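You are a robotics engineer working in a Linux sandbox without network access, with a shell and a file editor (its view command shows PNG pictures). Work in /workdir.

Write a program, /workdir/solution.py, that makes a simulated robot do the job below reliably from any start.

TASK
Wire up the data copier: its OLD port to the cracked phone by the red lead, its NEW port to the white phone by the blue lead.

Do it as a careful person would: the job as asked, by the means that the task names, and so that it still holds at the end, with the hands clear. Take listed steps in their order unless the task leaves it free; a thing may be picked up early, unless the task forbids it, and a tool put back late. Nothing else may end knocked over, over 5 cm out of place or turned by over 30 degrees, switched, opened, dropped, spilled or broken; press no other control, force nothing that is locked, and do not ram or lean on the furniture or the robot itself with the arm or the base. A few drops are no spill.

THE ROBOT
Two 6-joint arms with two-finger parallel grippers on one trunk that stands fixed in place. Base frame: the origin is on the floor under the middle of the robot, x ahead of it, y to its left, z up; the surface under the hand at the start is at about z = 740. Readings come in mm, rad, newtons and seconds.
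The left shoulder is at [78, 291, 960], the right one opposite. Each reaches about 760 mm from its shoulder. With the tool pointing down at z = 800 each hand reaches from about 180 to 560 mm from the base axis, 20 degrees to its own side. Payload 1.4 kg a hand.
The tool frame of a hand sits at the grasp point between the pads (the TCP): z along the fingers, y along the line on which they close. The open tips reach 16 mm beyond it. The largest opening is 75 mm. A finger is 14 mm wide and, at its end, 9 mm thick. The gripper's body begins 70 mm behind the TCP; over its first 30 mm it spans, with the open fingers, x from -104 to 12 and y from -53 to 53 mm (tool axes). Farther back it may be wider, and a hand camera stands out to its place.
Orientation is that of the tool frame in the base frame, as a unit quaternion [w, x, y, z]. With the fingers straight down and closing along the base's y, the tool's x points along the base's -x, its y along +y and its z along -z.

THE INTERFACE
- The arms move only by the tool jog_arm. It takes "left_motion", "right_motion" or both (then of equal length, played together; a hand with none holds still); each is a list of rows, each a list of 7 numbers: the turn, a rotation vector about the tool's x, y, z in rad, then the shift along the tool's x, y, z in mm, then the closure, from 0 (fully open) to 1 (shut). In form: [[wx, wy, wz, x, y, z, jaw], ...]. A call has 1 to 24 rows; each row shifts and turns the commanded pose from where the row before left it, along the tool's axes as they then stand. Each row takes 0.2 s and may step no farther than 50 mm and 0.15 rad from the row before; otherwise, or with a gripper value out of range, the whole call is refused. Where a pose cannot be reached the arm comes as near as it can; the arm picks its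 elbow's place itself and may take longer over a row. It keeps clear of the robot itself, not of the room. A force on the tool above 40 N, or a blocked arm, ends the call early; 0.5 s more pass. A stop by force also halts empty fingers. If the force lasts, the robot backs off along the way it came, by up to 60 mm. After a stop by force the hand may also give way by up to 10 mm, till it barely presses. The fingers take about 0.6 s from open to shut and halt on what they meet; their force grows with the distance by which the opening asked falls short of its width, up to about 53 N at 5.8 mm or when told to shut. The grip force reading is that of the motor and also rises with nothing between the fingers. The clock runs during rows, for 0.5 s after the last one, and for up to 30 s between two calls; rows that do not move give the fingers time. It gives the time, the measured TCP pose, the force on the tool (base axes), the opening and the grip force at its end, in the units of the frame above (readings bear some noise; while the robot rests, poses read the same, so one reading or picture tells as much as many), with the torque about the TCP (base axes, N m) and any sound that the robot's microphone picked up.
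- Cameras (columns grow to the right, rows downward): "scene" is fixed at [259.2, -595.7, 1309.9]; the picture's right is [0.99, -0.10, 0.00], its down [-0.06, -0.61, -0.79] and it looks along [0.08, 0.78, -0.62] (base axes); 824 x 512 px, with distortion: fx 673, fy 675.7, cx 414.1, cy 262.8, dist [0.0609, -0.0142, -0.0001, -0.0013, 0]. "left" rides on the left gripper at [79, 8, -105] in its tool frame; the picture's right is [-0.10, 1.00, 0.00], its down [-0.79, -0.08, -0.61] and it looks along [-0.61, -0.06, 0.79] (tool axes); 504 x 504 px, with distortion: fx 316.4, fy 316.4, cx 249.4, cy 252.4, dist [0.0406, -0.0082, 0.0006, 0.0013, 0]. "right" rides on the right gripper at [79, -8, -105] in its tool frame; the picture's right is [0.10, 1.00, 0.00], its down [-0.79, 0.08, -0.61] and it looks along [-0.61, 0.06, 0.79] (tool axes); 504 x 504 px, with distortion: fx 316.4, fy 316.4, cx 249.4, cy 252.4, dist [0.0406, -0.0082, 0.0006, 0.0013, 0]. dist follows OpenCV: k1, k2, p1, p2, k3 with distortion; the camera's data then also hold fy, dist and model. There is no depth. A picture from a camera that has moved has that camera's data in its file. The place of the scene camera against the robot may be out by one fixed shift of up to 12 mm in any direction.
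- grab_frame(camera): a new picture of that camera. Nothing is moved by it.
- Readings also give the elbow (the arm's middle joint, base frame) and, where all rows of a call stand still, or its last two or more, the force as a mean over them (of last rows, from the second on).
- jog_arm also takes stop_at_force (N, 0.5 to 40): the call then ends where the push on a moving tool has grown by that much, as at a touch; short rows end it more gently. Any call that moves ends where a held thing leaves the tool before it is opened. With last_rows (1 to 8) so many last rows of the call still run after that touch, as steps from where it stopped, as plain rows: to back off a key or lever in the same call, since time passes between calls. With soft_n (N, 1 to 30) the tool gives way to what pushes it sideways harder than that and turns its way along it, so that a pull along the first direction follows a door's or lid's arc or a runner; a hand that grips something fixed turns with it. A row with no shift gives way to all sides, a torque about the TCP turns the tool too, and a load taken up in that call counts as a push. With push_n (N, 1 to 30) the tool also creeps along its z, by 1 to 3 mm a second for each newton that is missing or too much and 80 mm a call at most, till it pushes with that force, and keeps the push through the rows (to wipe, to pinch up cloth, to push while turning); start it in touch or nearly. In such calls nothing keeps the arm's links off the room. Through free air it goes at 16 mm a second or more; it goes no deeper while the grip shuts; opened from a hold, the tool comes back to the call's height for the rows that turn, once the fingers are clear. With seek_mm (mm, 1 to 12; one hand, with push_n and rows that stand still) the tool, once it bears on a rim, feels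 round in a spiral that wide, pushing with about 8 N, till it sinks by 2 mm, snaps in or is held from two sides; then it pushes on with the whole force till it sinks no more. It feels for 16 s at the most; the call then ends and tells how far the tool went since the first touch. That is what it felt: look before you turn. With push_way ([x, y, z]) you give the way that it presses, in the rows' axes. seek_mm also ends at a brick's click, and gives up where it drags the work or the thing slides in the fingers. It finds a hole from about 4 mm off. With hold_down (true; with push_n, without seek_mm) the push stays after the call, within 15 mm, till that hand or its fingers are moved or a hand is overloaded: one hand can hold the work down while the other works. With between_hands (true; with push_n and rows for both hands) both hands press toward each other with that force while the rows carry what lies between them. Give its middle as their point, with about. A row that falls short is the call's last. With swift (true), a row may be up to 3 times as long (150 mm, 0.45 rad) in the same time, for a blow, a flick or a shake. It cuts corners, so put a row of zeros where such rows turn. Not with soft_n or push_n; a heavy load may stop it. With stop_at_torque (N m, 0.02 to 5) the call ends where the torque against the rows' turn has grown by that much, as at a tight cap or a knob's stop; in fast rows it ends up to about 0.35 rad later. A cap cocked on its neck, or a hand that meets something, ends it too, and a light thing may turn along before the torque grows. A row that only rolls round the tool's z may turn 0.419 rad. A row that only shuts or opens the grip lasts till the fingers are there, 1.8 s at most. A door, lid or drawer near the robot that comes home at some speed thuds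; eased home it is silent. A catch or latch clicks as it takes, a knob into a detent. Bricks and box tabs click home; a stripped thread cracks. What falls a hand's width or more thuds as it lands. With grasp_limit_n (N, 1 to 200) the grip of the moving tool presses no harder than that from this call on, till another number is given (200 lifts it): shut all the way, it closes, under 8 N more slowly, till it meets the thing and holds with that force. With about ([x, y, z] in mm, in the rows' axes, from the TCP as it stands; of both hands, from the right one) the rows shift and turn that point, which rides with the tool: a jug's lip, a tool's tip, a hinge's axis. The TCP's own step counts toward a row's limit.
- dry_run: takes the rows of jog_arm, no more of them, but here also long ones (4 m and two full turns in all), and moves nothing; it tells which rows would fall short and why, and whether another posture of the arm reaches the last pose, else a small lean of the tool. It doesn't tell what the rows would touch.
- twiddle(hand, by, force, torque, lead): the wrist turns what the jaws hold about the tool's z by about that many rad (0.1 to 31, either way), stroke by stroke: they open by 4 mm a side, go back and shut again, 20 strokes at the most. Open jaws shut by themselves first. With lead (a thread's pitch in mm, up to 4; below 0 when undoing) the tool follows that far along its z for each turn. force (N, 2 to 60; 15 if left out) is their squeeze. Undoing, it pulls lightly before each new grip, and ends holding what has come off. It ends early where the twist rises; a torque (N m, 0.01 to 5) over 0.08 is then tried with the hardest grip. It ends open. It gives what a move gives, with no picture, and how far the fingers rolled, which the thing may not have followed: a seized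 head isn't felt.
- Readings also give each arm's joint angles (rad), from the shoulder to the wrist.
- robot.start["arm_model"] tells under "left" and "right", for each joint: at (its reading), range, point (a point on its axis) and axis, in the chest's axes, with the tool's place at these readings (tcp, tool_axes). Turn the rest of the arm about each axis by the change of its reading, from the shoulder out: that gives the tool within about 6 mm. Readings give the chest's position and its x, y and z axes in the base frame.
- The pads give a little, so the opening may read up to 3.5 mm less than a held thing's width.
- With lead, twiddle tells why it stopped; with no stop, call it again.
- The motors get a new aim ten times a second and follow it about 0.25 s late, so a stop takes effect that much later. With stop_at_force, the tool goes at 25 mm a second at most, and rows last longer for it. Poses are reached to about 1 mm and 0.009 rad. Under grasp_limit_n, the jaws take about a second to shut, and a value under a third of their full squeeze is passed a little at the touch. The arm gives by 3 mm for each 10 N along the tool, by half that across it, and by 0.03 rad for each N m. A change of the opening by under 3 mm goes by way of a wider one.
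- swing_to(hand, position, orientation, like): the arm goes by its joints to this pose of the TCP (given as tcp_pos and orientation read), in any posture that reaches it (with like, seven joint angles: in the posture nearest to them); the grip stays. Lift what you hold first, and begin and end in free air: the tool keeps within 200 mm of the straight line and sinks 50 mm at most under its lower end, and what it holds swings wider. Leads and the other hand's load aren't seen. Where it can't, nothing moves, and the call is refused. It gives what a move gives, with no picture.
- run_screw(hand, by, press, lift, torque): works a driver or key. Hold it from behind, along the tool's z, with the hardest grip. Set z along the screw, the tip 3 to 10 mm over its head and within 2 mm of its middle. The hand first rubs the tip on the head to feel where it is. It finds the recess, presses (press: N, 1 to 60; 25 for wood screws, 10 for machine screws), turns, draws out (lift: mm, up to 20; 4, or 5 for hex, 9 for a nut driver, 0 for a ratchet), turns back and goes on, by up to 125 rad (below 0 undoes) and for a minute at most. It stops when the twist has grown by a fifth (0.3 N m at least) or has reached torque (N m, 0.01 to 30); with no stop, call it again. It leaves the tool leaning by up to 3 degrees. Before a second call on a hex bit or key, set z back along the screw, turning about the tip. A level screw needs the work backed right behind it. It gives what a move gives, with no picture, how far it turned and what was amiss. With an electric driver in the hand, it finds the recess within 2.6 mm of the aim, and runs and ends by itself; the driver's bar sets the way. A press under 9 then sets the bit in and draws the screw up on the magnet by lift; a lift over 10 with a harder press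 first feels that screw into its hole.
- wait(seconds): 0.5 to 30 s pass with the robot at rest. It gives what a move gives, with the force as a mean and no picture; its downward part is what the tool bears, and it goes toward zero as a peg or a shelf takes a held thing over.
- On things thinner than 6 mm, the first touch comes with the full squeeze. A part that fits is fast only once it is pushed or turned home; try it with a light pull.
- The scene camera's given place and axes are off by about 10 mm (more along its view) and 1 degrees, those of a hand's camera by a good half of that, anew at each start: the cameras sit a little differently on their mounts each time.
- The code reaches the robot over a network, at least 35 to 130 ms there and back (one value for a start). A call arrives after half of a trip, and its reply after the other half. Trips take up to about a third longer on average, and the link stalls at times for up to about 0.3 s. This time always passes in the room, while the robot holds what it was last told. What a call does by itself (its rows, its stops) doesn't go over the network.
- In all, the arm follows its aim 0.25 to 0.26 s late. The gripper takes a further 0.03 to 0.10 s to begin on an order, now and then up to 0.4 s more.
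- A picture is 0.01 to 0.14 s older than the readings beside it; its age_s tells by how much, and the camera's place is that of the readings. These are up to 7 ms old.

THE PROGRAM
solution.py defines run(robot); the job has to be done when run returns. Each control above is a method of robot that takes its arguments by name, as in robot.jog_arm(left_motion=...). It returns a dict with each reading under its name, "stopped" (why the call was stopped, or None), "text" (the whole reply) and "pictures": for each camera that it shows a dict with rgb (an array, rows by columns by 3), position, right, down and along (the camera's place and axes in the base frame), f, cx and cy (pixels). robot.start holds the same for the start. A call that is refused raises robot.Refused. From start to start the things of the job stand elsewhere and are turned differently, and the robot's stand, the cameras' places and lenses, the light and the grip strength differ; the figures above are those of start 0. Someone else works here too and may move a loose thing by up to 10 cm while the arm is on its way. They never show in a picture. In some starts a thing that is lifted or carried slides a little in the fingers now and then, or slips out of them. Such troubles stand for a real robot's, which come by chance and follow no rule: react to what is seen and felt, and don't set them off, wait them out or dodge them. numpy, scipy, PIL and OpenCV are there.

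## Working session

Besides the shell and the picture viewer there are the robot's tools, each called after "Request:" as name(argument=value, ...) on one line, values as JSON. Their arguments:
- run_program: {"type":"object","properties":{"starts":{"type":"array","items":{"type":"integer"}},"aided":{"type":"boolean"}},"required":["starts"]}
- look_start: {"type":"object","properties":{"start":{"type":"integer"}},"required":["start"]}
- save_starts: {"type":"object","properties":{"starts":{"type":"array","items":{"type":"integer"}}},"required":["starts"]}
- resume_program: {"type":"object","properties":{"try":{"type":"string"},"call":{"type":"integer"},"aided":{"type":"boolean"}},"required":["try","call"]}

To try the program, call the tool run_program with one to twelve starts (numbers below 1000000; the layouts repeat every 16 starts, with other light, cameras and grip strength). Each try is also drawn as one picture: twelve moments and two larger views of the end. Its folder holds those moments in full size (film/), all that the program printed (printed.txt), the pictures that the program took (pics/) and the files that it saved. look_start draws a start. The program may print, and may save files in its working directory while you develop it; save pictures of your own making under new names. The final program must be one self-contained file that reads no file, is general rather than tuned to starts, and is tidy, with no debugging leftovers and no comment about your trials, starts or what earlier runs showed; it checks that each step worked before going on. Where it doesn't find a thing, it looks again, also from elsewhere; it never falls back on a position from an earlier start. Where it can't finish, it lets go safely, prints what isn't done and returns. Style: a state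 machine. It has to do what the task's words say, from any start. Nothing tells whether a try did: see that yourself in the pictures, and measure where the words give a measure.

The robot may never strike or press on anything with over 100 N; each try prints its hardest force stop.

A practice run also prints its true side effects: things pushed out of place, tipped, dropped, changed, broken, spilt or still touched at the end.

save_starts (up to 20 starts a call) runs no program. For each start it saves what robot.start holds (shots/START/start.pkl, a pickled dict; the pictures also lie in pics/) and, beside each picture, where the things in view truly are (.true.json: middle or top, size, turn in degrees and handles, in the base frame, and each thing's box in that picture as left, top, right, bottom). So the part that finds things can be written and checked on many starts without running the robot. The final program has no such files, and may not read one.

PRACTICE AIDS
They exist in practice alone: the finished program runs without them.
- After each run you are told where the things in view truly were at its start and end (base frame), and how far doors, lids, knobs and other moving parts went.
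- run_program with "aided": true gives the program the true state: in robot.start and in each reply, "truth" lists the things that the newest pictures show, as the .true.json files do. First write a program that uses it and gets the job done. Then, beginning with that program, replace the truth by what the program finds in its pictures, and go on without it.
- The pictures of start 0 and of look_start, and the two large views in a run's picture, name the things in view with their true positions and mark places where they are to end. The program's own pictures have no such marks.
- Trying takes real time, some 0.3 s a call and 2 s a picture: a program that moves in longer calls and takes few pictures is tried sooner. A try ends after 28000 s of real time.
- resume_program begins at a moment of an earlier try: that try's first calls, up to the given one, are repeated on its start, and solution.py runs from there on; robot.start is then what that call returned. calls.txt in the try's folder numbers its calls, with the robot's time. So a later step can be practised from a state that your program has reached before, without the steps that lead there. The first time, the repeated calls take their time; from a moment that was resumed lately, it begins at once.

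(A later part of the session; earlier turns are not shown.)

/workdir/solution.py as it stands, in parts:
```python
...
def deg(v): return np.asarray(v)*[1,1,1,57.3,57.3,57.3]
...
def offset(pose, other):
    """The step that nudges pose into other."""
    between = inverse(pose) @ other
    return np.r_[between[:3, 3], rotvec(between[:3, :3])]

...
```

```bash
cd /workdir && wc -l runs/014_start14/dev.txt; head -150 runs/014_start14/dev.txt | cut -c1-170; echo; tail -50 runs/014_start14/dev.txt | cut -c1-170
```

```text
1684 runs/014_start14/dev.txt
c0 p0 STATE survey None
c0 p0 hand right (122.99999999999997, 0.8869918699186993)
c0 p0 hand left (147.0, 0.9632653061224491)
c2 p0 travel left (1, np.float64(111.7)) err [ 2.2 -0.7 -2.9  0.3  0.1  0.3]
c3 p1 copier 0.83
c3 p1 cracked phone 0.86 [ -0.2 185.5   0.   -0.   -0.    0. ]
c3 p1 white phone 0.96 [  -1.1 -184.6    0.     0.    -0.    -0. ]
c3 p1  patch [383.  61.] [('wide red plug', 0.9), ('small red plug', 0.44)]
c3 p1  patch [492. 136.] [('wide red plug', 0.52), ('small red plug', 0.86)]
c3 p1     wide red plug [426.8  41.4 744.7] [-33.4   1.   -0.2] (399.0, 27.0, 744.0, -35.0, 90)
c3 p1  patch [284.  57.] [('wide blue plug', 0.91), ('small blue plug', 0.5)]
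c3 p1     wide blue plug [401.  -38.2 744.5] [-42.1   0.3   0.5] (373.0, -52.0, 744.0, -43.0, 90)
c3 p1 STATE choose None
c3 p1 STATE locate wide red plug
c4 p1 travel left (1, np.float64(118.3)) err [-1.4 -0.9  0.2 -0.5  0.1 -0.3]
c5 p2  patch [205. 134.] [('wide red plug', 0.38), ('small red plug', 0.9)]
c5 p2  patch [ 13. 157.] [('wide red plug', 0.85), ('small red plug', 0.56)]
c5 p2     small red plug [527.  153.4 743.9] [-51.8  -0.4  -1.1] (505.0, 140.0, 744.0, -53.0, 90)
c6 p2 travel left (1, np.float64(121.6)) err [-0.9 -1.1  0.4  0.5 -0.1  0.3]
c7 p3  patch [500.  60.] [('wide red plug', 0.0), ('small red plug', 0.37)]
c7 p3  patch [463. 115.] [('wide red plug', 0.65), ('small red plug', 0.91)]
c7 p3  patch [243. 141.] [('wide red plug', 0.91), ('small red plug', 0.44)]
c7 p3     small red plug [527.  152.1 743.9] [-52.4  -0.5  -0.9] (505.0, 140.0, 744.0, -53.0, 90)
c7 p3     wide red plug [423.3  37.5 744.5] [-34.   -0.1  -1.3] (399.0, 27.0, 744.0, -35.0, 90)
c7 p3   grip wide red plug left tilt 28 turn 0 stranded None
c7 p3 STATE grasp wide red plug
c8 p3 travel left (1, np.float64(53.0)) err [ 0.9  1.2 -0.5  0.2  0.1  0.3]
c9 p4   miss [-1.7  2.7 55.5] (6, 752, 0.96) 0.92
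c9 p4     wide red plug [423.4  36.9 744.4] [-33.9  -0.   -1.3] (399.0, 27.0, 744.0, -35.0, 90)
c11 p5   miss [-1.5 -1.2 30.8] (6, 665, 0.91) 0.91
c11 p5     wide red plug [423.5  36.7 744.4] [-33.8  -0.   -0.4] (399.0, 27.0, 744.0, -35.0, 90)
c13 p6   miss [ 0.3 -0.8 12.1] (6, 524, 0.95) 0.91
c13 p6     wide red plug [423.6  36.8 744.3] [-33.9  -0.   -0.4] (399.0, 27.0, 744.0, -35.0, 90)
c15 p7   miss [ 0.6 -0.6  1.1] (6, 424, 0.94) 0.91
c15 p7     wide red plug [423.6  36.7 744.3] [-33.8  -0.2  -0.6] (399.0, 27.0, 744.0, -35.0, 90)
c16 p7   width 15.6
c18 p8    tip [-96.1 -27.  -18.   -0.    0.8   9.8] H [-10.6  21.3] 27.9 0.87 0.87 F [-0.  0. -3.] 90
c18 p8 STATE carry wide red plug
c19 p8 travel left (1, np.float64(2.0)) err [ 3.4  1.5  2.2 -0.1  0.  -0.1]
c20 p9    tip [-11.8  -0.2  14.3   0.1   0.2   0.1] H [-10.7  21.4] 28.1 0.91 0.9 F [-1. -1. -0.] 90
c22 p10    tip [-10.8   0.6   3.4   0.1   0.1   0.1] H [-10.8  21.4] 28.2 0.93 0.81 F [ 1. -0.  1.] 91
c24 p11    tip [-11.5   0.1  -3.6  -0.   -0.1  -0.2] H [-10.2  21. ] 27.8 0.92 0.93 F [ 5. -0. -2.] 93
c26 p12    tip [-4.9  0.8  0.9  0.   0.  -0.2] H [-10.9  21.5] 28.2 0.92 0.79 F [-2. -0. -2.] 93
c28 p13    tip [-0.6 -0.5  4.  -0.2 -0.3  0.2] H [-10.9  21.4] 28.1 0.91 0.89 F [-2.  1.  0.] 93
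c28 p13 STATE enter wide red plug
c30 p14    tip [ 1.6 -0.1  3.9  0.  -0.4  0. ] H [-11.   21.5] 28.1 0.92 0.88 F [-5.  0.  1.] 93
c32 p15    tip [ 1.6 -0.1  3.1 -0.  -0.3 -0. ] H [-11.   21.5] 28.1 0.91 0.88 F [-4. -1.  1.] 93
c34 p16    tip [ 3.   0.1 -0.1  0.  -0.6  0. ] H [-10.6  21.6] 28.1 0.91 0.88 F [-2.  1.  1.] 92
c35 p16   rock 7 1 [ 0.   0.3 -6. ]
c36 p17    tip [ 5.3  0.3 -0.1  0.1 -1.5 -0.1] H [-10.7  21.7] 28.1 0.92 0.87 F [0. 0. 1.] 92
c36 p17 STATE seat wide red plug
c37 p17   rock 12 1 (np.float64(6.271671215354665), 0, 0)
c38 p18    tip [ 5.7  0.3  0.  -0.1 -0.1 -0. ] H [-10.4  21.7] 28.1 0.92 0.87 F [-0. -0.  1.] 91
c39 p18   rock 14 2 (np.float64(6.72199065962857), 0, 0)
c40 p19    tip [ 5.8  0.3  0.1  0.3  0.3 -0.7] H [-10.3  21.7] 28.1 0.91 0.86 F [4. 1. 1.] 90
c41 p19   rock 14 0 (np.float64(6.758217633690844), 0, 0)
c42 p20    tip [ 6.1  0.2  0.3 -0.2  0.5  0. ] H [-10.1  21.8] 28.1 0.9 0.86 F [-5. -2.  2.] 89
c43 p20   !!  snap
c43 p20   rock 16 1 (np.float64(7.051512760339769), 0, 0)
c44 p21    tip [ 7.9  0.2  0.8 -0.2 -0.1  0. ] H [-9.4 22. ] 28.2 0.91 0.88 F [ 3.  0. -0.] 87
c45 p21   rock 18 2 (np.float64(8.87522006993191), 0, 0)
c46 p22    tip [ 8.   0.1  0.9  0.5  0.4 -0.9] H [-9.2 22. ] 28.2 0.91 0.89 F [-8. -1.  1.] 86
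c46 p22 STATE release wide red plug
c48 p23    tip [ 7.9  0.1  0.9  0.4  0.4 -0.5] H [-9.2 22. ] 28.2 0.91 0.89 F [-9. -0.  1.] 86
c50 p23 STATE choose wide red plug
c50 p23 STATE locate small red plug
c51 p23 travel left (1, np.float64(4.8)) err [-0.9 -1.2  3.9 -0.3  0.3  0.1]
c52 p24  patch [270. 150.] [('small red plug', 0.9)]
c52 p24     small red plug [541.6 157.3 744. ] [-40.7  -0.3   0.4] (519.0, 147.0, 744.0, -42.0, 90)
c52 p24   grip small red plug left tilt 28 turn 0 stranded None
c52 p24 STATE grasp small red plug
c53 p24 travel left (1, np.float64(53.0)) err [-0.8 -0.3  0.4 -0.4  0.1  0.4]
c54 p25   miss [ 0.4 -1.1 54.7] (6, 510, 0.96) 0.91
c54 p25     small red plug [541.7 157.4 743.5] [-40.6  -2.7   0.6] (519.0, 147.0, 744.0, -42.0, 90)
c56 p26   miss [-0.8 -0.7 28.4] (6, 449, 0.98) 0.91
c56 p26     small red plug [541.8 157.2 743.5] [-40.8  -2.8  -0.2] (519.0, 147.0, 744.0, -42.0, 90)
c58 p27   miss [ 1.8  0.7 15.7] (6, 414, 0.95) 0.91
c58 p27     small red plug [541.6 157.6 743.6] [-40.7  -2.4  -0.6] (519.0, 147.0, 744.0, -42.0, 90)
c60 p28   miss [-0.9 -0.   1.2] (6, 274, 0.97) 0.9
c60 p28     small red plug [541.7 157.5 743.6] [-40.6  -2.2  -0.9] (519.0, 147.0, 744.0, -42.0, 90)
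c61 p28   width 11.8
c63 p29    tip [-96.  -13.9 -11.   -0.3  -1.5   3.3] H [-11.8  22.1] 26.1 0.95 0.84 F [2. 1. 0.] 89
c63 p29 STATE carry small red plug
c63 p29 STATE set_down small red plug
c63 p29   lay at [-60.   -0.  -29.7  -0.   -0.    0. ]
c64 p29 travel left (1, np.float64(17.2)) err [ 1.  -0.4  0.8  0.1  0.1 -0.1]
c69 p30 STATE choose small red plug
c69 p30 STATE locate small red plug
c70 p30 travel left (1, np.float64(34.4)) err [ 1.6 -2.4  3.3  0.9  1.  -0.1]
c71 p31  patch [257. 150.] [('small red plug', 0.9)]
c71 p31     small red plug [582.9 137.9 743.9] [-45.2  -0.5  -0.4] (560.0, 127.0, 744.0, -46.0, 90)
c71 p31   grip small red plug left tilt 28 turn 0 stranded None
c71 p31 STATE grasp small red plug
c72 p31 travel left (1, np.float64(53.0)) err [ 0.3 -1.9  0.9  0.1  0.4  0.2]
c73 p32   miss [-0.1 -1.8 54.1] (6, 464, 0.93) 0.91
c73 p32     small red plug [583.  137.8 743.5] [-45.2  -2.9  -1.6] (560.0, 127.0, 744.0, -46.0, 90)
c75 p33   miss [ 2.  -0.5 40.7] (6, 423, 0.93) 0.9
c75 p33     small red plug [583.1 137.8 743.4] [-44.9  -3.5  -0.4] (560.0, 127.0, 744.0, -46.0, 90)
c77 p34   miss [-1.9  0.2  2.6] (6, 283, 0.95) 0.9
c77 p34     small red plug [582.9 137.9 743.5] [-44.7  -2.7   0.2] (560.0, 127.0, 744.0, -46.0, 90)
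c79 p35   miss [-1.7 -0.1  0.9] (6, 280, 0.95) 0.9
c79 p35     small red plug [582.9 137.4 743.6] [-44.9  -2.4  -0.3] (560.0, 127.0, 744.0, -46.0, 90)
c81 p36   miss [-1.5  0.1  0.9] (6, 279, 0.95) 0.9
c81 p36     small red plug [583.2 137.4 743.6] [-45.1  -2.5   0. ] (560.0, 127.0, 744.0, -46.0, 90)
c82 p36   width 11.6
c84 p37    tip [-52.2   0.4 -13.9  -0.4  -1.6  -0.5] H [-12.   22.6] 25.7 0.94 0.83 F [ 6.  3. -0.] 89
c84 p37 STATE carry small red plug
c84 p37 STATE set_down small red plug
c84 p37   lay at [-60.   -0.  -29.7  -0.   -0.    0. ]
c85 p37 travel left (1, np.float64(14.7)) err [ 0.9 -1.  -1.5  0.3 -0.4  0.2]
c90 p38 STATE choose small red plug
c90 p38 STATE locate small red plug
c91 p38 travel left (1, np.float64(33.1)) err [-0.8 -0.8 -1.6  0.6  0.   0. ]
c92 p39  patch [253. 141.] [('small red plug', 0.9)]
c92 p39     small red plug [580.5 139.1 743.9] [-45.2  -0.7  -0.1] (557.0, 128.0, 744.0, -46.0, 90)
c92 p39   grip small red plug left tilt 28 turn 0 stranded None
c92 p39 STATE grasp small red plug
c93 p39 travel left (1, np.float64(53.0)) err [ 0.5  1.6 -2.9 -0.1  0.6  0.3]
c94 p40   miss [-2.1  1.1 56.8] (6, 464, 0.93) 0.91
c94 p40     small red plug [580.6 139.1 743.4] [-45.   -3.2  -1.9] (557.0, 128.0, 744.0, -46.0, 90)
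c96 p41   miss [ 0.8  2.3 32.9] (6, 405, 0.94) 0.91
c96 p41     small red plug [580.8 138.9 743.5] [-45.2  -3.1  -1.5] (557.0, 128.0, 744.0, -46.0, 90)
c98 p42   miss [-1.8  0.5 12.9] (6, 364, 0.95) 0.9
c98 p42     small red plug [580.7 138.9 743.5] [-45.   -3.   -0.9] (557.0, 128.0, 744.0, -46.0, 90)
c100 p43   miss [-1.7  0.   0.9] (6, 283, 0.96) 0.9
c100 p43     small red plug [580.8 138.8 743.6] [-45.   -2.5  -0.5] (557.0, 128.0, 744.0, -46.0, 90)
c102 p44   miss [-1.5  0.3  0.9] (6, 283, 0.97) 0.9
c102 p44     small red plug [580.9 138.8 743.5] [-44.9  -2.8  -0.9] (557.0, 128.0, 744.0, -46.0, 90)
c103 p44   width 11.5
c105 p45    tip [-51.1   0.8 -11.7   0.1  -3.   -0.9] H [-9.8 21.9] 25.6 0.93 0.85 F [ 6.  3. -0.] 91
c105 p45 STATE carry small red plug
c105 p45 STATE set_down small red plug
c105 p45   lay at [-60.   -0.  -29.7  -0.   -0.    0. ]
c106 p45 travel left (1, np.float64(16.7)) err [ 0.3  1.2  0.   0.2 -0.2  0. ]
c111 p46 STATE choose small red plug
c111 p46 STATE locate small red plug
c112 p46 travel left (1, np.float64(21.7)) err [ 4.2 -3.8 10.8  0.5  0.2 -0. ]
c113 p47  patch [257. 153.] [('small red plug', 0.9)]
c113 p47     small red plug [581.5 139.  743.9] [-44.8  -0.8   0.1] (559.0, 127.0, 744.0, -46.0, 90)
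c113 p47   grip small red plug left tilt 28 turn 0 stranded None
c113 p47 STATE grasp small red plug
c114 p47 travel left (1, np.float64(53.0)) err [ 2.7 -0.9  2.3 -0.3  0.3  0.5]
c115 p48   miss [-2.  -2.3 50.9] (6, 465, 0.94) 0.91
c115 p48     small red plug [581.8 138.9 743.4] [-44.7  -3.3   0.5] (559.0, 127.0, 744.0, -46.0, 90)
c117 p49   miss [ 0.1  1.4 34.7] (6, 403, 0.93) 0.91
c117 p49     small red plug [581.7 138.9 743.4] [-44.7  -3.1  -0.4] (559.0, 127.0, 744.0, -46.0, 90)
c119 p50   miss [-0.9  0.6  9.1] (6, 312, 0.96) 0.91
c119 p50     small red plug [581.9 138.7 743.6] [-44.7  -2.4  -0.7] (559.0, 127.0, 744.0, -46.0, 90)
c121 p51   miss [-1.5  0.1  0.9] (6, 278, 0.96) 0.9
c121 p51     small red plug [581.8 139.  743.5] [-44.6  -2.7  -0.8] (559.0, 127.0, 744.0, -46.0, 90)

c1358 p512     small red plug [578.9 143.3 743.5] [-44.6  -2.6   0.5] (558.0, 126.0, 744.0, -45.0, 90)
c1360 p513   miss [-2.5 -2.8  1.1] (6, 296, 0.96) 0.9
c1360 p513     small red plug [578.9 143.4 743.4] [-44.6  -2.9   0.4] (558.0, 126.0, 744.0, -45.0, 90)
c1361 p513   width 11.6
c1363 p514   slid [ 2.6  0.1  1.9 -0.   0.  -0.1]
c1363 p514    tip [-44.3   4.4 -17.8   1.3  -3.8  -0.4] H [-7.9 20.1] 26.6 0.92 0.84 F [-5. -3.  0.] 92
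c1363 p514 STATE carry small red plug
c1363 p514 STATE set_down small red plug
c1363 p514   lay at [-60.    0.  -29.8   0.   -0.   -0. ]
c1364 p514 travel left (1, np.float64(9.3)) err [ 0.5 -1.4  1.4 -0.2 -0.2  0.1]
c1369 p515 STATE choose small red plug
c1369 p515 STATE locate small red plug
c1370 p515 travel left (1, np.float64(32.1)) err [-6.1  1.2 -1.7  0.3  0.  -0.3]
c1371 p516  patch [248. 135.] [('small red plug', 0.9)]
c1371 p516  patch [  2. 138.] [('small red plug', 0.71)]
c1371 p516     small red plug [580.6 144.1 743.9] [-44.2  -0.5   0.2] (560.0, 126.0, 745.0, -45.0, 89)
c1371 p516   grip small red plug left tilt 28 turn 0 stranded None
c1371 p516 STATE grasp small red plug
c1372 p516 travel left (1, np.float64(53.0)) err [ 9.5 -2.5  4.7  0.7  2.1 -0.2]
c1373 p517   miss [-7.1 -1.5 47.2] (6, 447, 0.94) 0.9
c1373 p517     small red plug [580.9 143.8 743.7] [-44.5  -1.8  -0.3] (560.0, 126.0, 745.0, -45.0, 89)
c1375 p518   miss [-0.8  1.1 29.2] (6, 404, 0.93) 0.9
c1375 p518     small red plug [581.  143.5 743.8] [-44.5  -1.5  -0.2] (560.0, 126.0, 745.0, -45.0, 89)
c1377 p519   miss [ 1.1  0.9 12.6] (6, 362, 0.93) 0.91
c1377 p519     small red plug [581.1 143.4 743.8] [-44.4  -1.6   0.3] (560.0, 126.0, 745.0, -45.0, 89)
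c1379 p520   miss [-0.6 -0.4  0.9] (6, 285, 0.95) 0.9
c1379 p520     small red plug [580.9 143.5 743.9] [-44.3  -1.2  -0.4] (560.0, 126.0, 745.0, -45.0, 89)
c1380 p520   width 11.6
c1382 p521    tip [-51.4  -0.5  -4.1  -0.4  -0.2   0.2] H [-10.6  22.2] 27.2 0.94 0.91 F [-1.  0. -1.] 88
c1382 p521 STATE carry small red plug
c1383 p521 travel left (1, np.float64(2.0)) err [-7.4  1.2 -6.2 -0.2 -0.5  0.1]
c1384 p522    tip [-8.1 -1.1 26.   0.  -0.4 -0.2] H [-10.6  22.1] 27.2 0.89 0.91 F [-1. -0. -1.] 88
c1386 p523    tip [-8.  -1.4 14.  -0.1 -0.1 -0.1] H [-10.5  22.1] 27.2 0.86 0.91 F [-2.  0.  0.] 88
c1388 p524    tip [-8.3 -0.   1.4  0.3 -0.3 -0. ] H [-10.6  22.1] 27.2 0.86 0.91 F [4. 2. 1.] 88
c1390 p525    tip [-6.8  0.6 -2.2  0.1  0.2  0. ] H [-10.6  22.1] 27.1 0.87 0.82 F [-9. -4. -0.] 88
c1392 p526    tip [-3.4  1.4  0.3  0.2  0.2 -0. ] H [-10.7  22.1] 27.2 0.84 0.84 F [-2. -0.  1.] 88
c1392 p526 STATE enter small red plug
c1394 p527    tip [ 1.9  1.3  0.8  0.2 -0.4  0.1] H [-10.6  22. ] 27.1 0.83 0.9 F [6. 4. 1.] 88
c1395 p527   rock 7 1 [0. 0. 0.]
c1396 p528    tip [ 3.8  0.6  0.8  0.  -2.   0.1] H [-10.6  22.1] 27.2 0.8 0.89 F [ 2.  1. -2.] 90
c1396 p528 STATE seat small red plug
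c1397 p528   !!  snap
c1397 p528   rock 12 1 (np.float64(4.8065834059011046), 0, 0)
c1398 p529    tip [ 8.   0.   0.7 -0.1 -1.5 -0. ] H [-10.6  22. ] 27.1 0.76 0.91 F [-5. -1.  1.] 89
c1399 p529   rock 14 2 (np.float64(9.010625151292412), 0, 0)
c1400 p530 not registered (65, 205, 0.38)
c1400 p530    tip [19.1  4.4  7.5  1.1 -2.7 -0. ] H [-10.5  22. ] 27.1 0.38 0.91 F [-5. -1.  1.] 89
c1400 p530 SETBACK the tip has left the port
c1400 p530 STATE recover small red plug
c1400 p530 END t 1790.7 cpu 398.97
```

```bash
cd /workdir && cat show.py && python3 show.py 014_start9 left "[17,18,19,60,61,62,63,64]" 4 1 && ls runs/014_start9/pics | head -5
```

```text
import sys,pickle,cv2,numpy as np,glob
def pics(run,cam):
    L=pickle.load(open(glob.glob(f'/workdir/runs/{run}*')[0]+'/log.pkl','rb'))
    return [(i,t,r['pictures'][cam]) for i,(t,r) in enumerate(L) if cam in r.get('pictures',{})]
def sheet(ims,cols,out):
    while len(ims)%cols: ims.append(np.zeros_like(ims[0]))
    cv2.imwrite(out,np.vstack([np.hstack(ims[i:i+cols]) for i in range(0,len(ims),cols)]))
if __name__=='__main__':
    run,cam,sel=sys.argv[1:4]; cols=int(sys.argv[4]); sc=float(sys.argv[5]); crop=eval(sys.argv[6]) if len(sys.argv)>6 else None
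    P=pics(run,cam); ims=[]
    for k in eval(sel):
        if k>=len(P): continue
        i,t,p=P[k]; im=p['rgb'][:,:,::-1]
        if crop: im=im[crop[1]:crop[3],crop[0]:crop[2]]
        im=cv2.resize(im,None,fx=sc,fy=sc,interpolation=cv2.INTER_CUBIC if sc>1 else cv2.INTER_AREA)
        cv2.putText(im,f'{k} {t}',(5,20),0,.6,(0,255,255),2); ims.append(im)
    sheet(ims,cols,'/workdir/tmp/a.png')
000_left.json
000_left.png
000_right.json
000_right.png
000_scene.json
```

View /workdir/runs/014_start9/film.png

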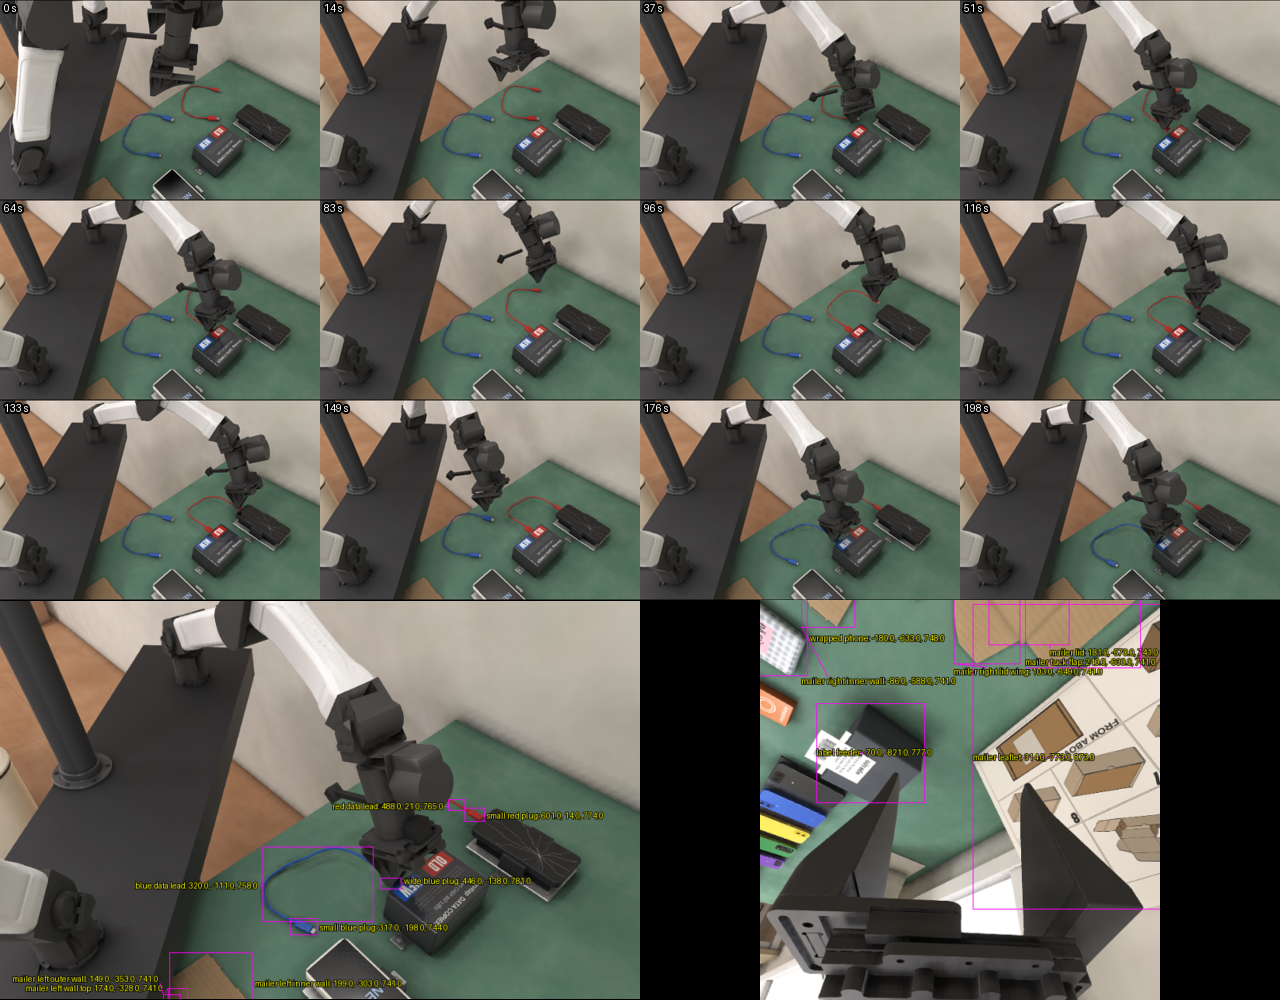

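View /workdir/tmp/a.png

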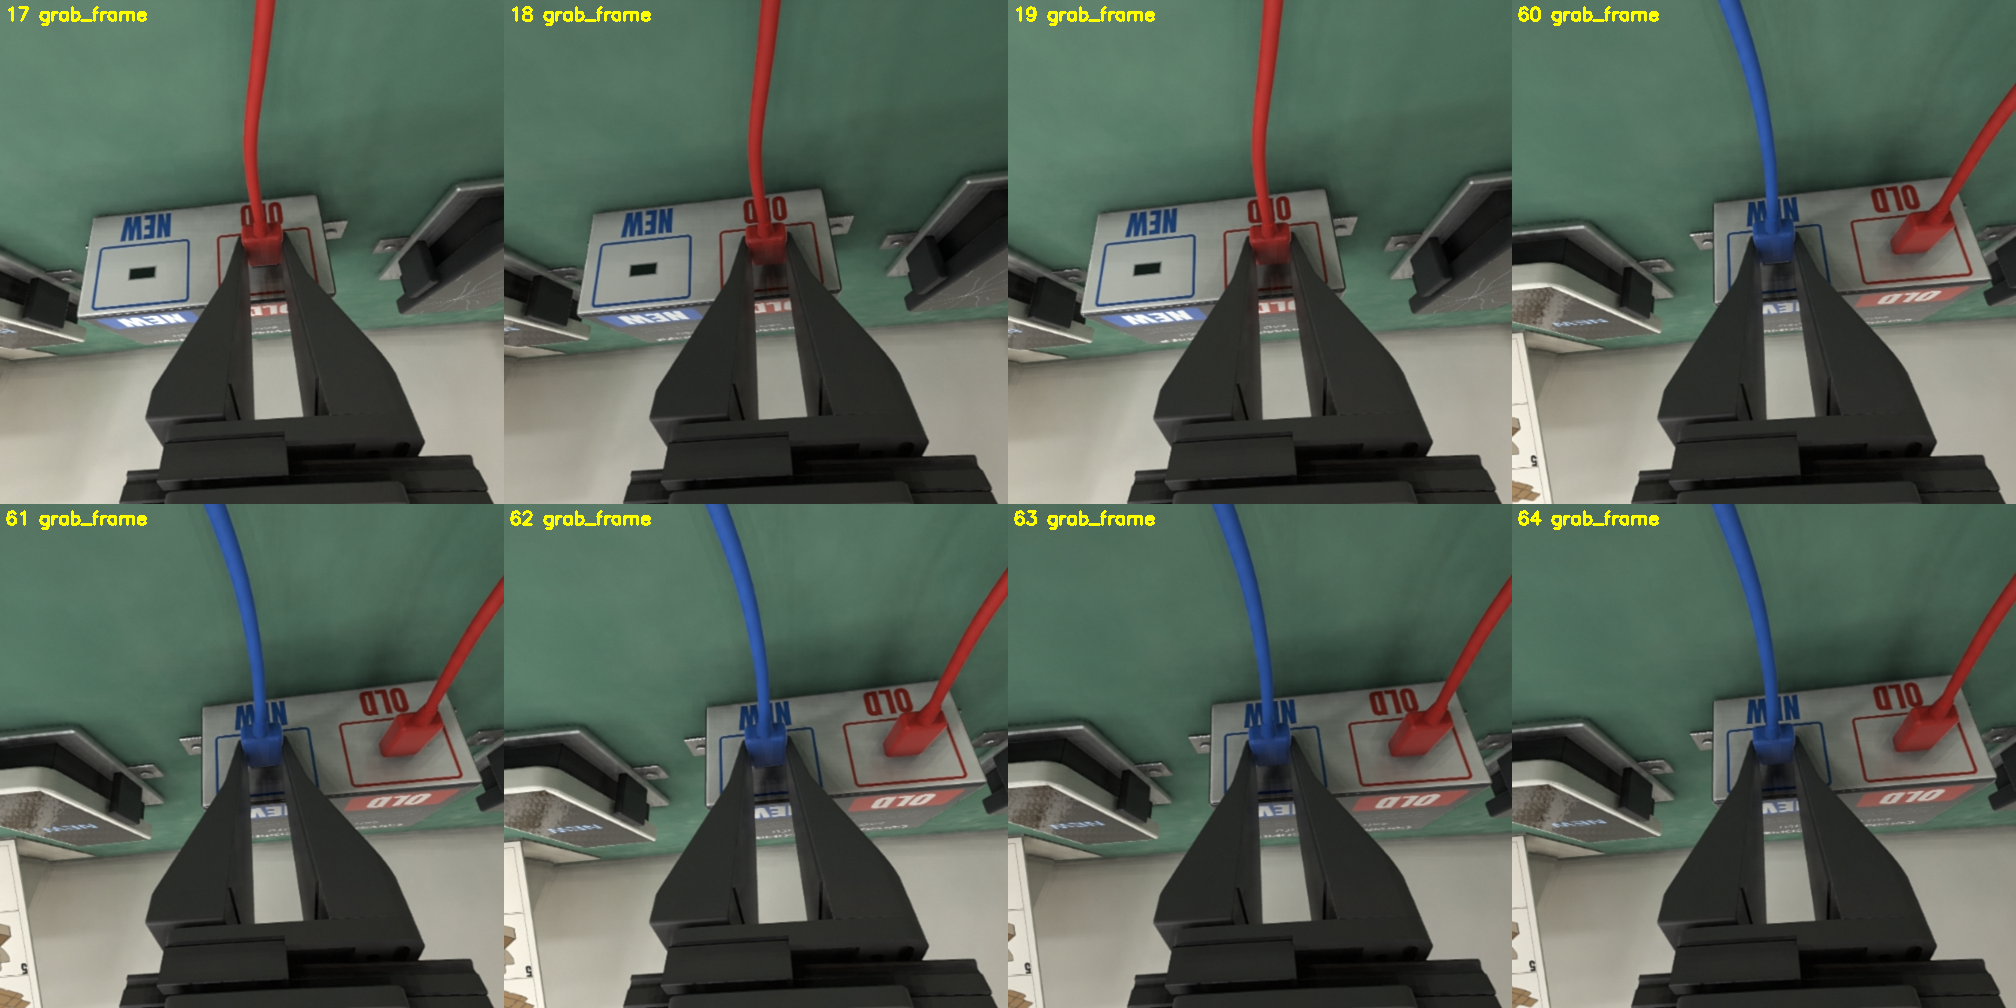

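```bash
cd /workdir && python3 show.py 014_start14 left "[527,528,529,530]" 4 1 && cat calls.py && python3 calls.py 014_start14 1392 1401; cat x1.py; cat off.py
```

```text
import sys,pickle,glob,numpy as np
from solution import *
run=glob.glob(f'runs/{int(sys.argv[1]):03d}_*')[0];L=pickle.load(open(run+'/log.pkl','rb'))
a,b=int(sys.argv[2]),int(sys.argv[3]);R=rotation((0,0,-np.pi/4));last=None
for i,(n,r) in enumerate(L):
    if n!='jog_arm':continue
    side='left' if 'left_motion' in r['args'] else 'right';rows=np.array(r['args'][side+'_motion'])
    T=told_pose(r,side)
    if a<=i<=b:
        print(i,side[0],len(rows),'t',round(r['t'],1),'cmd',R.T@T[:3,:3]@rows[:,3:6].sum(0),(rows[:,:3].sum(0)*57.3),'moved',R.T@(T[:3,3]-last[:3,3]),deg(offset(last,T))[3:],'F',R.T@r[side+'_contact_force'],'Tq',(R.T@r[side+'_ft_torque']*10).round(),(r['stopped'] or '')[:22],r.get('heard',''))
    last=T
def run(robot):
    self,_=thaw(robot,'010',19)
    hand=self.hand;w=self.world;R=w.port(self.name)[:3,:3]
    def cmd(x,F,v=np.zeros(6)): return hand.command_for(w.port(self.name)@frame((x,0,0),rotation(v[3:]*DEGREE))@inverse(self.tip()),R@(np.array([F,0,0])+v[:3]),self.tip()[:3,3])
    say=trace.held;trace.held=lambda j:None
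    def st():
        return deg(offset(w.port(self.name),w.tool()@self.tip()))
    self.carry()
    for kind,v in dict(none=[0,0,0,0,0,0],yaw=[0,0,0,0,0,3],pitch=[0,0,0,0,3,0],roll=[0,0,0,3,0,0],fy=[0,4,0,0,0,0],fz=[0,0,4,0,0,0],fx=[6,0,0,0,0,0]).items():
        v=np.array(v,float)
        try:self.enter()
        except Setback:trace('no entry');break
        trace(kind,'in',st())
        for F in(12,12,16):
            x=self.tip_place()[0]+1
            hand.play([cmd(x,F,a*v) for a in(0,1,1,-1,-1,1,1,-1,-1,0)]+[cmd(x,2)],45);h=hand.heard;self.watch()
            trace('   ',F,st(),h)
        for F in(-8,-12,-16,-22):
            hand.play([cmd(5,F),cmd(5,F),cmd(5,F),cmd(-9,0)],45);self.watch();trace('   pull',F,st(),hand.heard)
            if self.tip_place()[0]<1:break
        for gap in (9,6,3):
            hand.steer(self.aim((-gap,0,0)));self.watch()
import glob,sys
from solution import *
def replay(run,upto=None):
    """Yields (picture index, world, picture) with the camera registered, for a logged run."""
    L=pickle.load(open(glob.glob(f'/workdir/runs/{run}*')[0]+'/log.pkl','rb'));st=L[0][1];w=World(st);k=0
    for s in SIDES:w.side=s;w.fit(Picture(st['pictures'][s]),['hand'],15)
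    for n,r in L[1:]:
        if n=='jog_arm':w.follow('left' if 'left_motion' in r['args'] else 'right',r)
        if n=='grab_frame':
            k+=1;s=r['args']['camera']
            if s=='scene':continue
            w.side=s;p=Picture(r['pictures'][s]);register(w,p)
            if not all(d in w.poses for d in DEVICES):sight_devices(w,p)
            yield k,w,p
if __name__=='__main__':
  for k,w,p in replay('009_start9'):
    if k>=26:
      for n in('wide red plug','small red plug'):
        sc,t=best_guess(w,p,n,[w.port(n)@frame((-2,0,0))],spread((3,.3,.3),1),0,(4,3,2,2))
        if sc>.6 and k in(26,27,48,49,50,51,53,56,57,58,60,65):print(k,n,round(sc,2),deg(offset(w.port(n),t.poses[n])),np.sqrt(t.doubt[BLOCKS[n][0],BLOCKS[n][0]]).round(2))
    if k>65:breakTraceback (most recent call last):
  File "/workdir/calls.py", line 3, in <module>
    run=glob.glob(f'runs/{int(sys.argv[1]):03d}_*')[0];L=pickle.load(open(run+'/log.pkl','rb'))
                          ~~~^^^^^^^^^^^^^
ValueError: invalid literal for int() with base 10: '014_start14'
```

View /workdir/tmp/a.png

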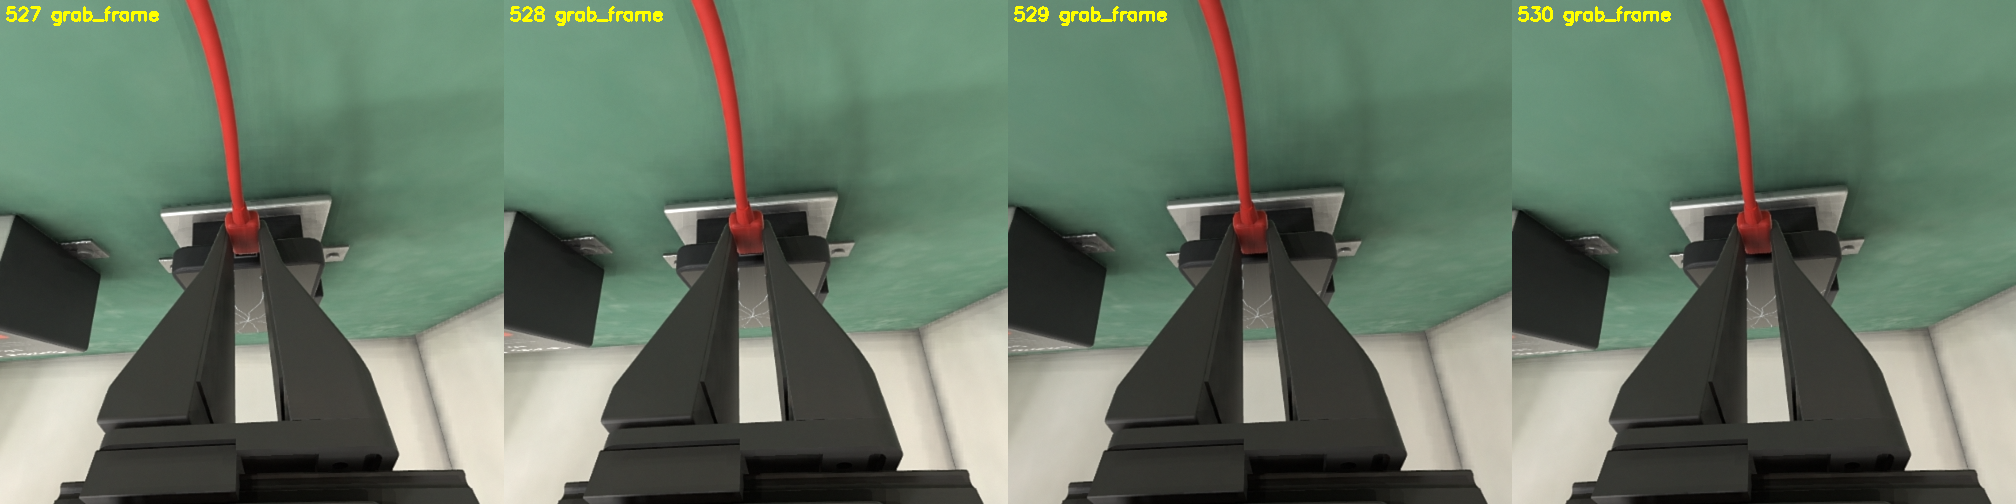

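```bash
cd /workdir && sed -i "s|run=glob.glob(f'runs/{int(sys.argv\[1\]):03d}_\*')\[0\]|run=glob.glob(f'runs/{sys.argv[1]}*')[0]|" calls.py torq.py && python3 calls.py 014_start14 1380 1401; python3 - <<'E'
import pickle,numpy as np
np.set_printoptions(precision=3,suppress=True,linewidth=200)
L=pickle.load(open('/workdir/runs/014_start14/log.pkl','rb'))
for i in range(1390,1401):
    n,r=L[i]
    if n=='jog_arm':print(i,r['left_joint angles'],r['left_tcp_pos'],r['t'])
    else: print(i,r['pictures']['left']['position'],r['pictures']['left'].get('age_s'))
print(L[1399][1]['text'])
E
```

```text
1380 l 2 t 1766.8 cmd [0. 0. 0.] [0. 0. 0.] moved [1.6 1.6 1.5] [-0.3 -0.4 -0. ] F [1.2 1.6 3. ] Tq [-0.  0.  0.]  
1381 l 4 t 1769.5 cmd [ 2.2  0.9 31.1] [-0.2 -0.5  0.1] moved [-1.5 -2.3 26.1] [ 0.5  0.8 -0.1] F [-1.2  0.1 -1.5] Tq [-0.  0. -0.]  
1383 l 7 t 1772.4 cmd [39.3 -1.2 19.9] [-0.3  1.1  0.3] moved [44.4  0.8 29.5] [-0.4 -0.2  0.5] F [-0.9 -0.2 -0.8] Tq [-0. -0.  0.]  
1385 l 2 t 1773.8 cmd [  1.9   2.1 -11.9] [-0.2 -0.  -0.1] moved [  0.1   0.3 -11.9] [ 0.3  0.4 -0.1] F [-2.1  0.   0.2] Tq [-0.  0. -0.]  
1387 l 2 t 1775.2 cmd [ -1.3   1.1 -13.9] [-0.2  0.1 -0. ] moved [ -0.1   1.6 -12.5] [-0.7 -0.2  0. ] F [4.4 2.1 0.6] Tq [-1.  1. -0.]  
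1389 l 1 t 1776.3 cmd [ 2.4  0.1 -1.2] [ 0.3  0.3 -0.2] moved [ 0.4 -0.8 -3.1] [ 0.3  0.8 -0.1] F [-9.2 -4.1 -0.4] Tq [-0. -1. -1.]  
1391 l 1 t 1777.7 cmd [ 3.8 -0.5  2. ] [ 0.1 -0.2 -0. ] moved [4.8 0.  2.2] [-0.  -0.4  0. ] F [-1.8 -0.1  0.5] Tq [-0. -0.  0.]  
1393 l 4 t 1779.7 cmd [23.2 -1.3  9.4] [-0.3 -4.6  1.3] moved [7.6 0.6 1.7] [ 0.2 -0.8  0.1] F [5.6 3.6 0.8] Tq [-0.  1.  0.]  
1395 l 11 t 1783.0 cmd [ 0.4 -1.2  3.2] [ 0.1 -0.2  0.1] moved [ 1.1  0.5 -1.8] [-0.  -1.5 -0.2] F [ 1.6  0.6 -2.1] Tq [-0.  1.  0.]  
1397 l 13 t 1786.6 cmd [ 0.5 -2.8  6.3] [0.1 0.1 0.1] moved [ 4.7 -2.2 -0.2] [0.2 0.7 0.1] F [-4.8 -1.   1.1] Tq [-0.  0. -0.]  snap
1399 l 15 t 1790.7 cmd [ 3.3 -0.8  6. ] [-0.1  0.1 -0. ] moved [10.4  3.9  6.1] [-1.1 -1.2  0.6] F [-4.8 -1.3  1.3] Tq [ 0. -0.  0.]  
1390 [518.  187.8 847. ] 0.017
1391 [0.333, 1.237, 0.0, 0.667, 0.866, 1.368, -0.415] [592.7, 97.6, 784.5] 1777.7
1392 [520.6 185.8 847.3] 0.018
1393 [0.337, 1.264, 0.0, 0.613, 0.878, 1.363, -0.408] [598.5, 92.7, 786.2] 1779.7
1394 [525.1 181.8 847.3] 0.039
1395 [0.335, 1.222, 0.0, 0.707, 0.803, 1.349, -0.405] [599.6, 92.3, 784.4] 1783.0
1396 [524.2 181.1 842.7] 0.039
1397 [0.34, 1.29, 0.0, 0.567, 0.883, 1.354, -0.403] [601.4, 87.4, 784.2] 1786.6
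1398 [528.3 176.3 844.3] 0.015
1399 [0.344, 1.344, 0.0, 0.443, 0.927, 1.365, -0.403] [611.5, 82.8, 790.3] 1790.7
1400 [536.2 173.7 849.9] 0.032
t: 1790.7
left_tcp_pos: [611.5, 82.8, 790.3]
left_orientation: [0.214, 0.376, 0.897, -0.094]
left_contact_force: [-4.3, 2.5, 1.3]
left_ft_torque: [0.03, -0.04, 0.03]
left_width: 11.6
left_gripper_force: 56.8
left_joint angles: [0.344, 1.344, 0.0, 0.443, 0.927, 1.365, -0.403]
left_elbow: [320.3, 206.8, 1018.3]
right_tcp_pos: [47.7, -680.9, 1030.2]
right_orientation: [0.101, 0.71, 0.69, -0.102]
right_contact_force: [0.6, -0.9, -0.2]
right_ft_torque: [0.0, 0.0, -0.02]
right_width: 74.9
right_gripper_force: 0.0
right_joint angles: [-1.602, 0.354, 0.0, 1.192, 1.306, 1.569, -0.002]
right_elbow: [57.8, -413.2, 1208.1]
left joints allow a turn about the tool's z of: [1.571, 0.0]
chest position: [-0.2, -0.1, 959.5]
chest axes: [[1.0, 0.0, 0.0001], [0.0, 1.0, 0.0], [-0.0001, 0.0, 1.0]]
```

```bash
cd /workdir && ls runs/014_start14/film | head -20; python3 - <<'E'
import pickle,numpy as np
from solution import *
np.set_printoptions(precision=3,suppress=True,linewidth=200)
S=pickle.load(open('/workdir/runs/014_start14/states.pkl','rb'))
for k in list(S)[:40:6]+list(S)[-4:]:
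    w=S[k]['world'];print(k,S[k]['state'],np.degrees(w['joint_errors']['left']),deg(offset(np.eye(4),w['poses']['left','play'])),w['poses']['left','base'][:3,3],S[k]['hands']['left']['lag'],S[k]['hands']['left']['command']-w['joints']['left'])
E
```

```text
00_0s.png
01_51s.png
02_110s.png
03_179s.png
04_281s.png
05_437s.png
06_605s.png
07_788s.png
08_971s.png
09_1198s.png
10_1476s.png
11_1791s.png
0 survey [0. 0. 0. 0. 0. 0.] [0. 0. 0. 0. 0. 0.] [ 59.8 299.9 918.6] [0. 0. 0. 0. 0. 0.] [0. 0. 0. 0. 0. 0.]
46 release [-0.489  1.57  -0.617 -3.136  0.12   0.329] [1.286 0.637 0.275 0.091 0.244 0.025] [ 63.524 303.379 921.775] [-0.002  0.004 -0.009  0.011  0.001  0.001] [ 0.001 -0.004 -0.011 -0.07  -0.008  0.017]
84 set_down [-0.542  1.529 -0.313 -3.262  0.142  0.276] [ 0.463 -0.277  0.772 -0.058  0.091 -0.089] [ 64.389 303.109 921.167] [-0.001 -0.007 -0.02   0.016 -0.003 -0.002] [-0.001 -0.007 -0.02   0.016 -0.003 -0.002]
124 set_down [-0.479  1.416 -0.233 -3.259  0.121  0.258] [ 1.389  1.122  0.272 -0.054  0.179 -0.116] [ 64.315 303.246 920.882] [-0.003 -0.007 -0.017  0.02  -0.008  0.002] [-0.003 -0.007 -0.017  0.02  -0.008  0.002]
162 set_down [-0.303  1.351 -0.147 -3.279  0.121  0.248] [-0.171 -0.32  -0.099 -0.047  0.035 -0.012] [ 64.396 303.383 920.628] [ 0.    -0.011 -0.014  0.014  0.002  0.009] [ 0.    -0.011 -0.014  0.014  0.002  0.009]
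200 set_down [-0.061  1.298 -0.126 -3.268  0.081  0.226] [-0.201  0.094  0.042 -0.017 -0.028 -0.032] [ 64.6   303.348 920.47 ] [-0.002 -0.008  0.015 -0.019 -0.004  0.007] [-0.002 -0.008  0.015 -0.019 -0.004  0.007]
242 set_down [-0.022  1.2   -0.096 -3.225  0.057  0.184] [ 0.847  0.09   0.2    0.089  0.133 -0.166] [ 64.487 303.462 920.214] [-0.002 -0.016 -0.008  0.01   0.002  0.001] [-0.002 -0.016 -0.008  0.01   0.002  0.001]
1382 carry [ 2.287  0.102  0.94  -3.286 -0.018 -0.151] [ 0.436  1.567 -0.086 -0.084  0.048 -0.163] [ 64.323 308.937 917.076] [-0.003 -0.007  0.008 -0.014 -0.008 -0.001] [-0.003 -0.007  0.008 -0.014 -0.008 -0.001]
1392 enter [ 2.268  0.273  0.774 -3.264 -0.029 -0.14 ] [ 2.324 -0.462 -0.618  0.032  0.04   0.   ] [ 64.353 308.869 917.536] [-0.003 -0.01   0.052 -0.041 -0.007  0.001] [-0.003 -0.01   0.052 -0.041 -0.007  0.001]
1396 seat [ 2.308  0.405  0.67  -3.254 -0.04  -0.148] [ 3.423  0.218 -0.296 -0.058  0.209 -0.11 ] [ 64.504 308.933 917.855] [-0.003 -0.01   0.052 -0.041 -0.007  0.001] [ 0.009  0.024 -0.049 -0.02  -0.012 -0.003]
1400 recover [ 2.324  0.539  0.545 -3.24  -0.048 -0.142] [ 2.565 -0.312 -0.261  0.013  0.126 -0.046] [ 64.474 309.015 918.211] [-0.003 -0.01   0.052 -0.041 -0.007  0.001] [ 0.007  0.05  -0.083  0.007 -0.024  0.   ]
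```

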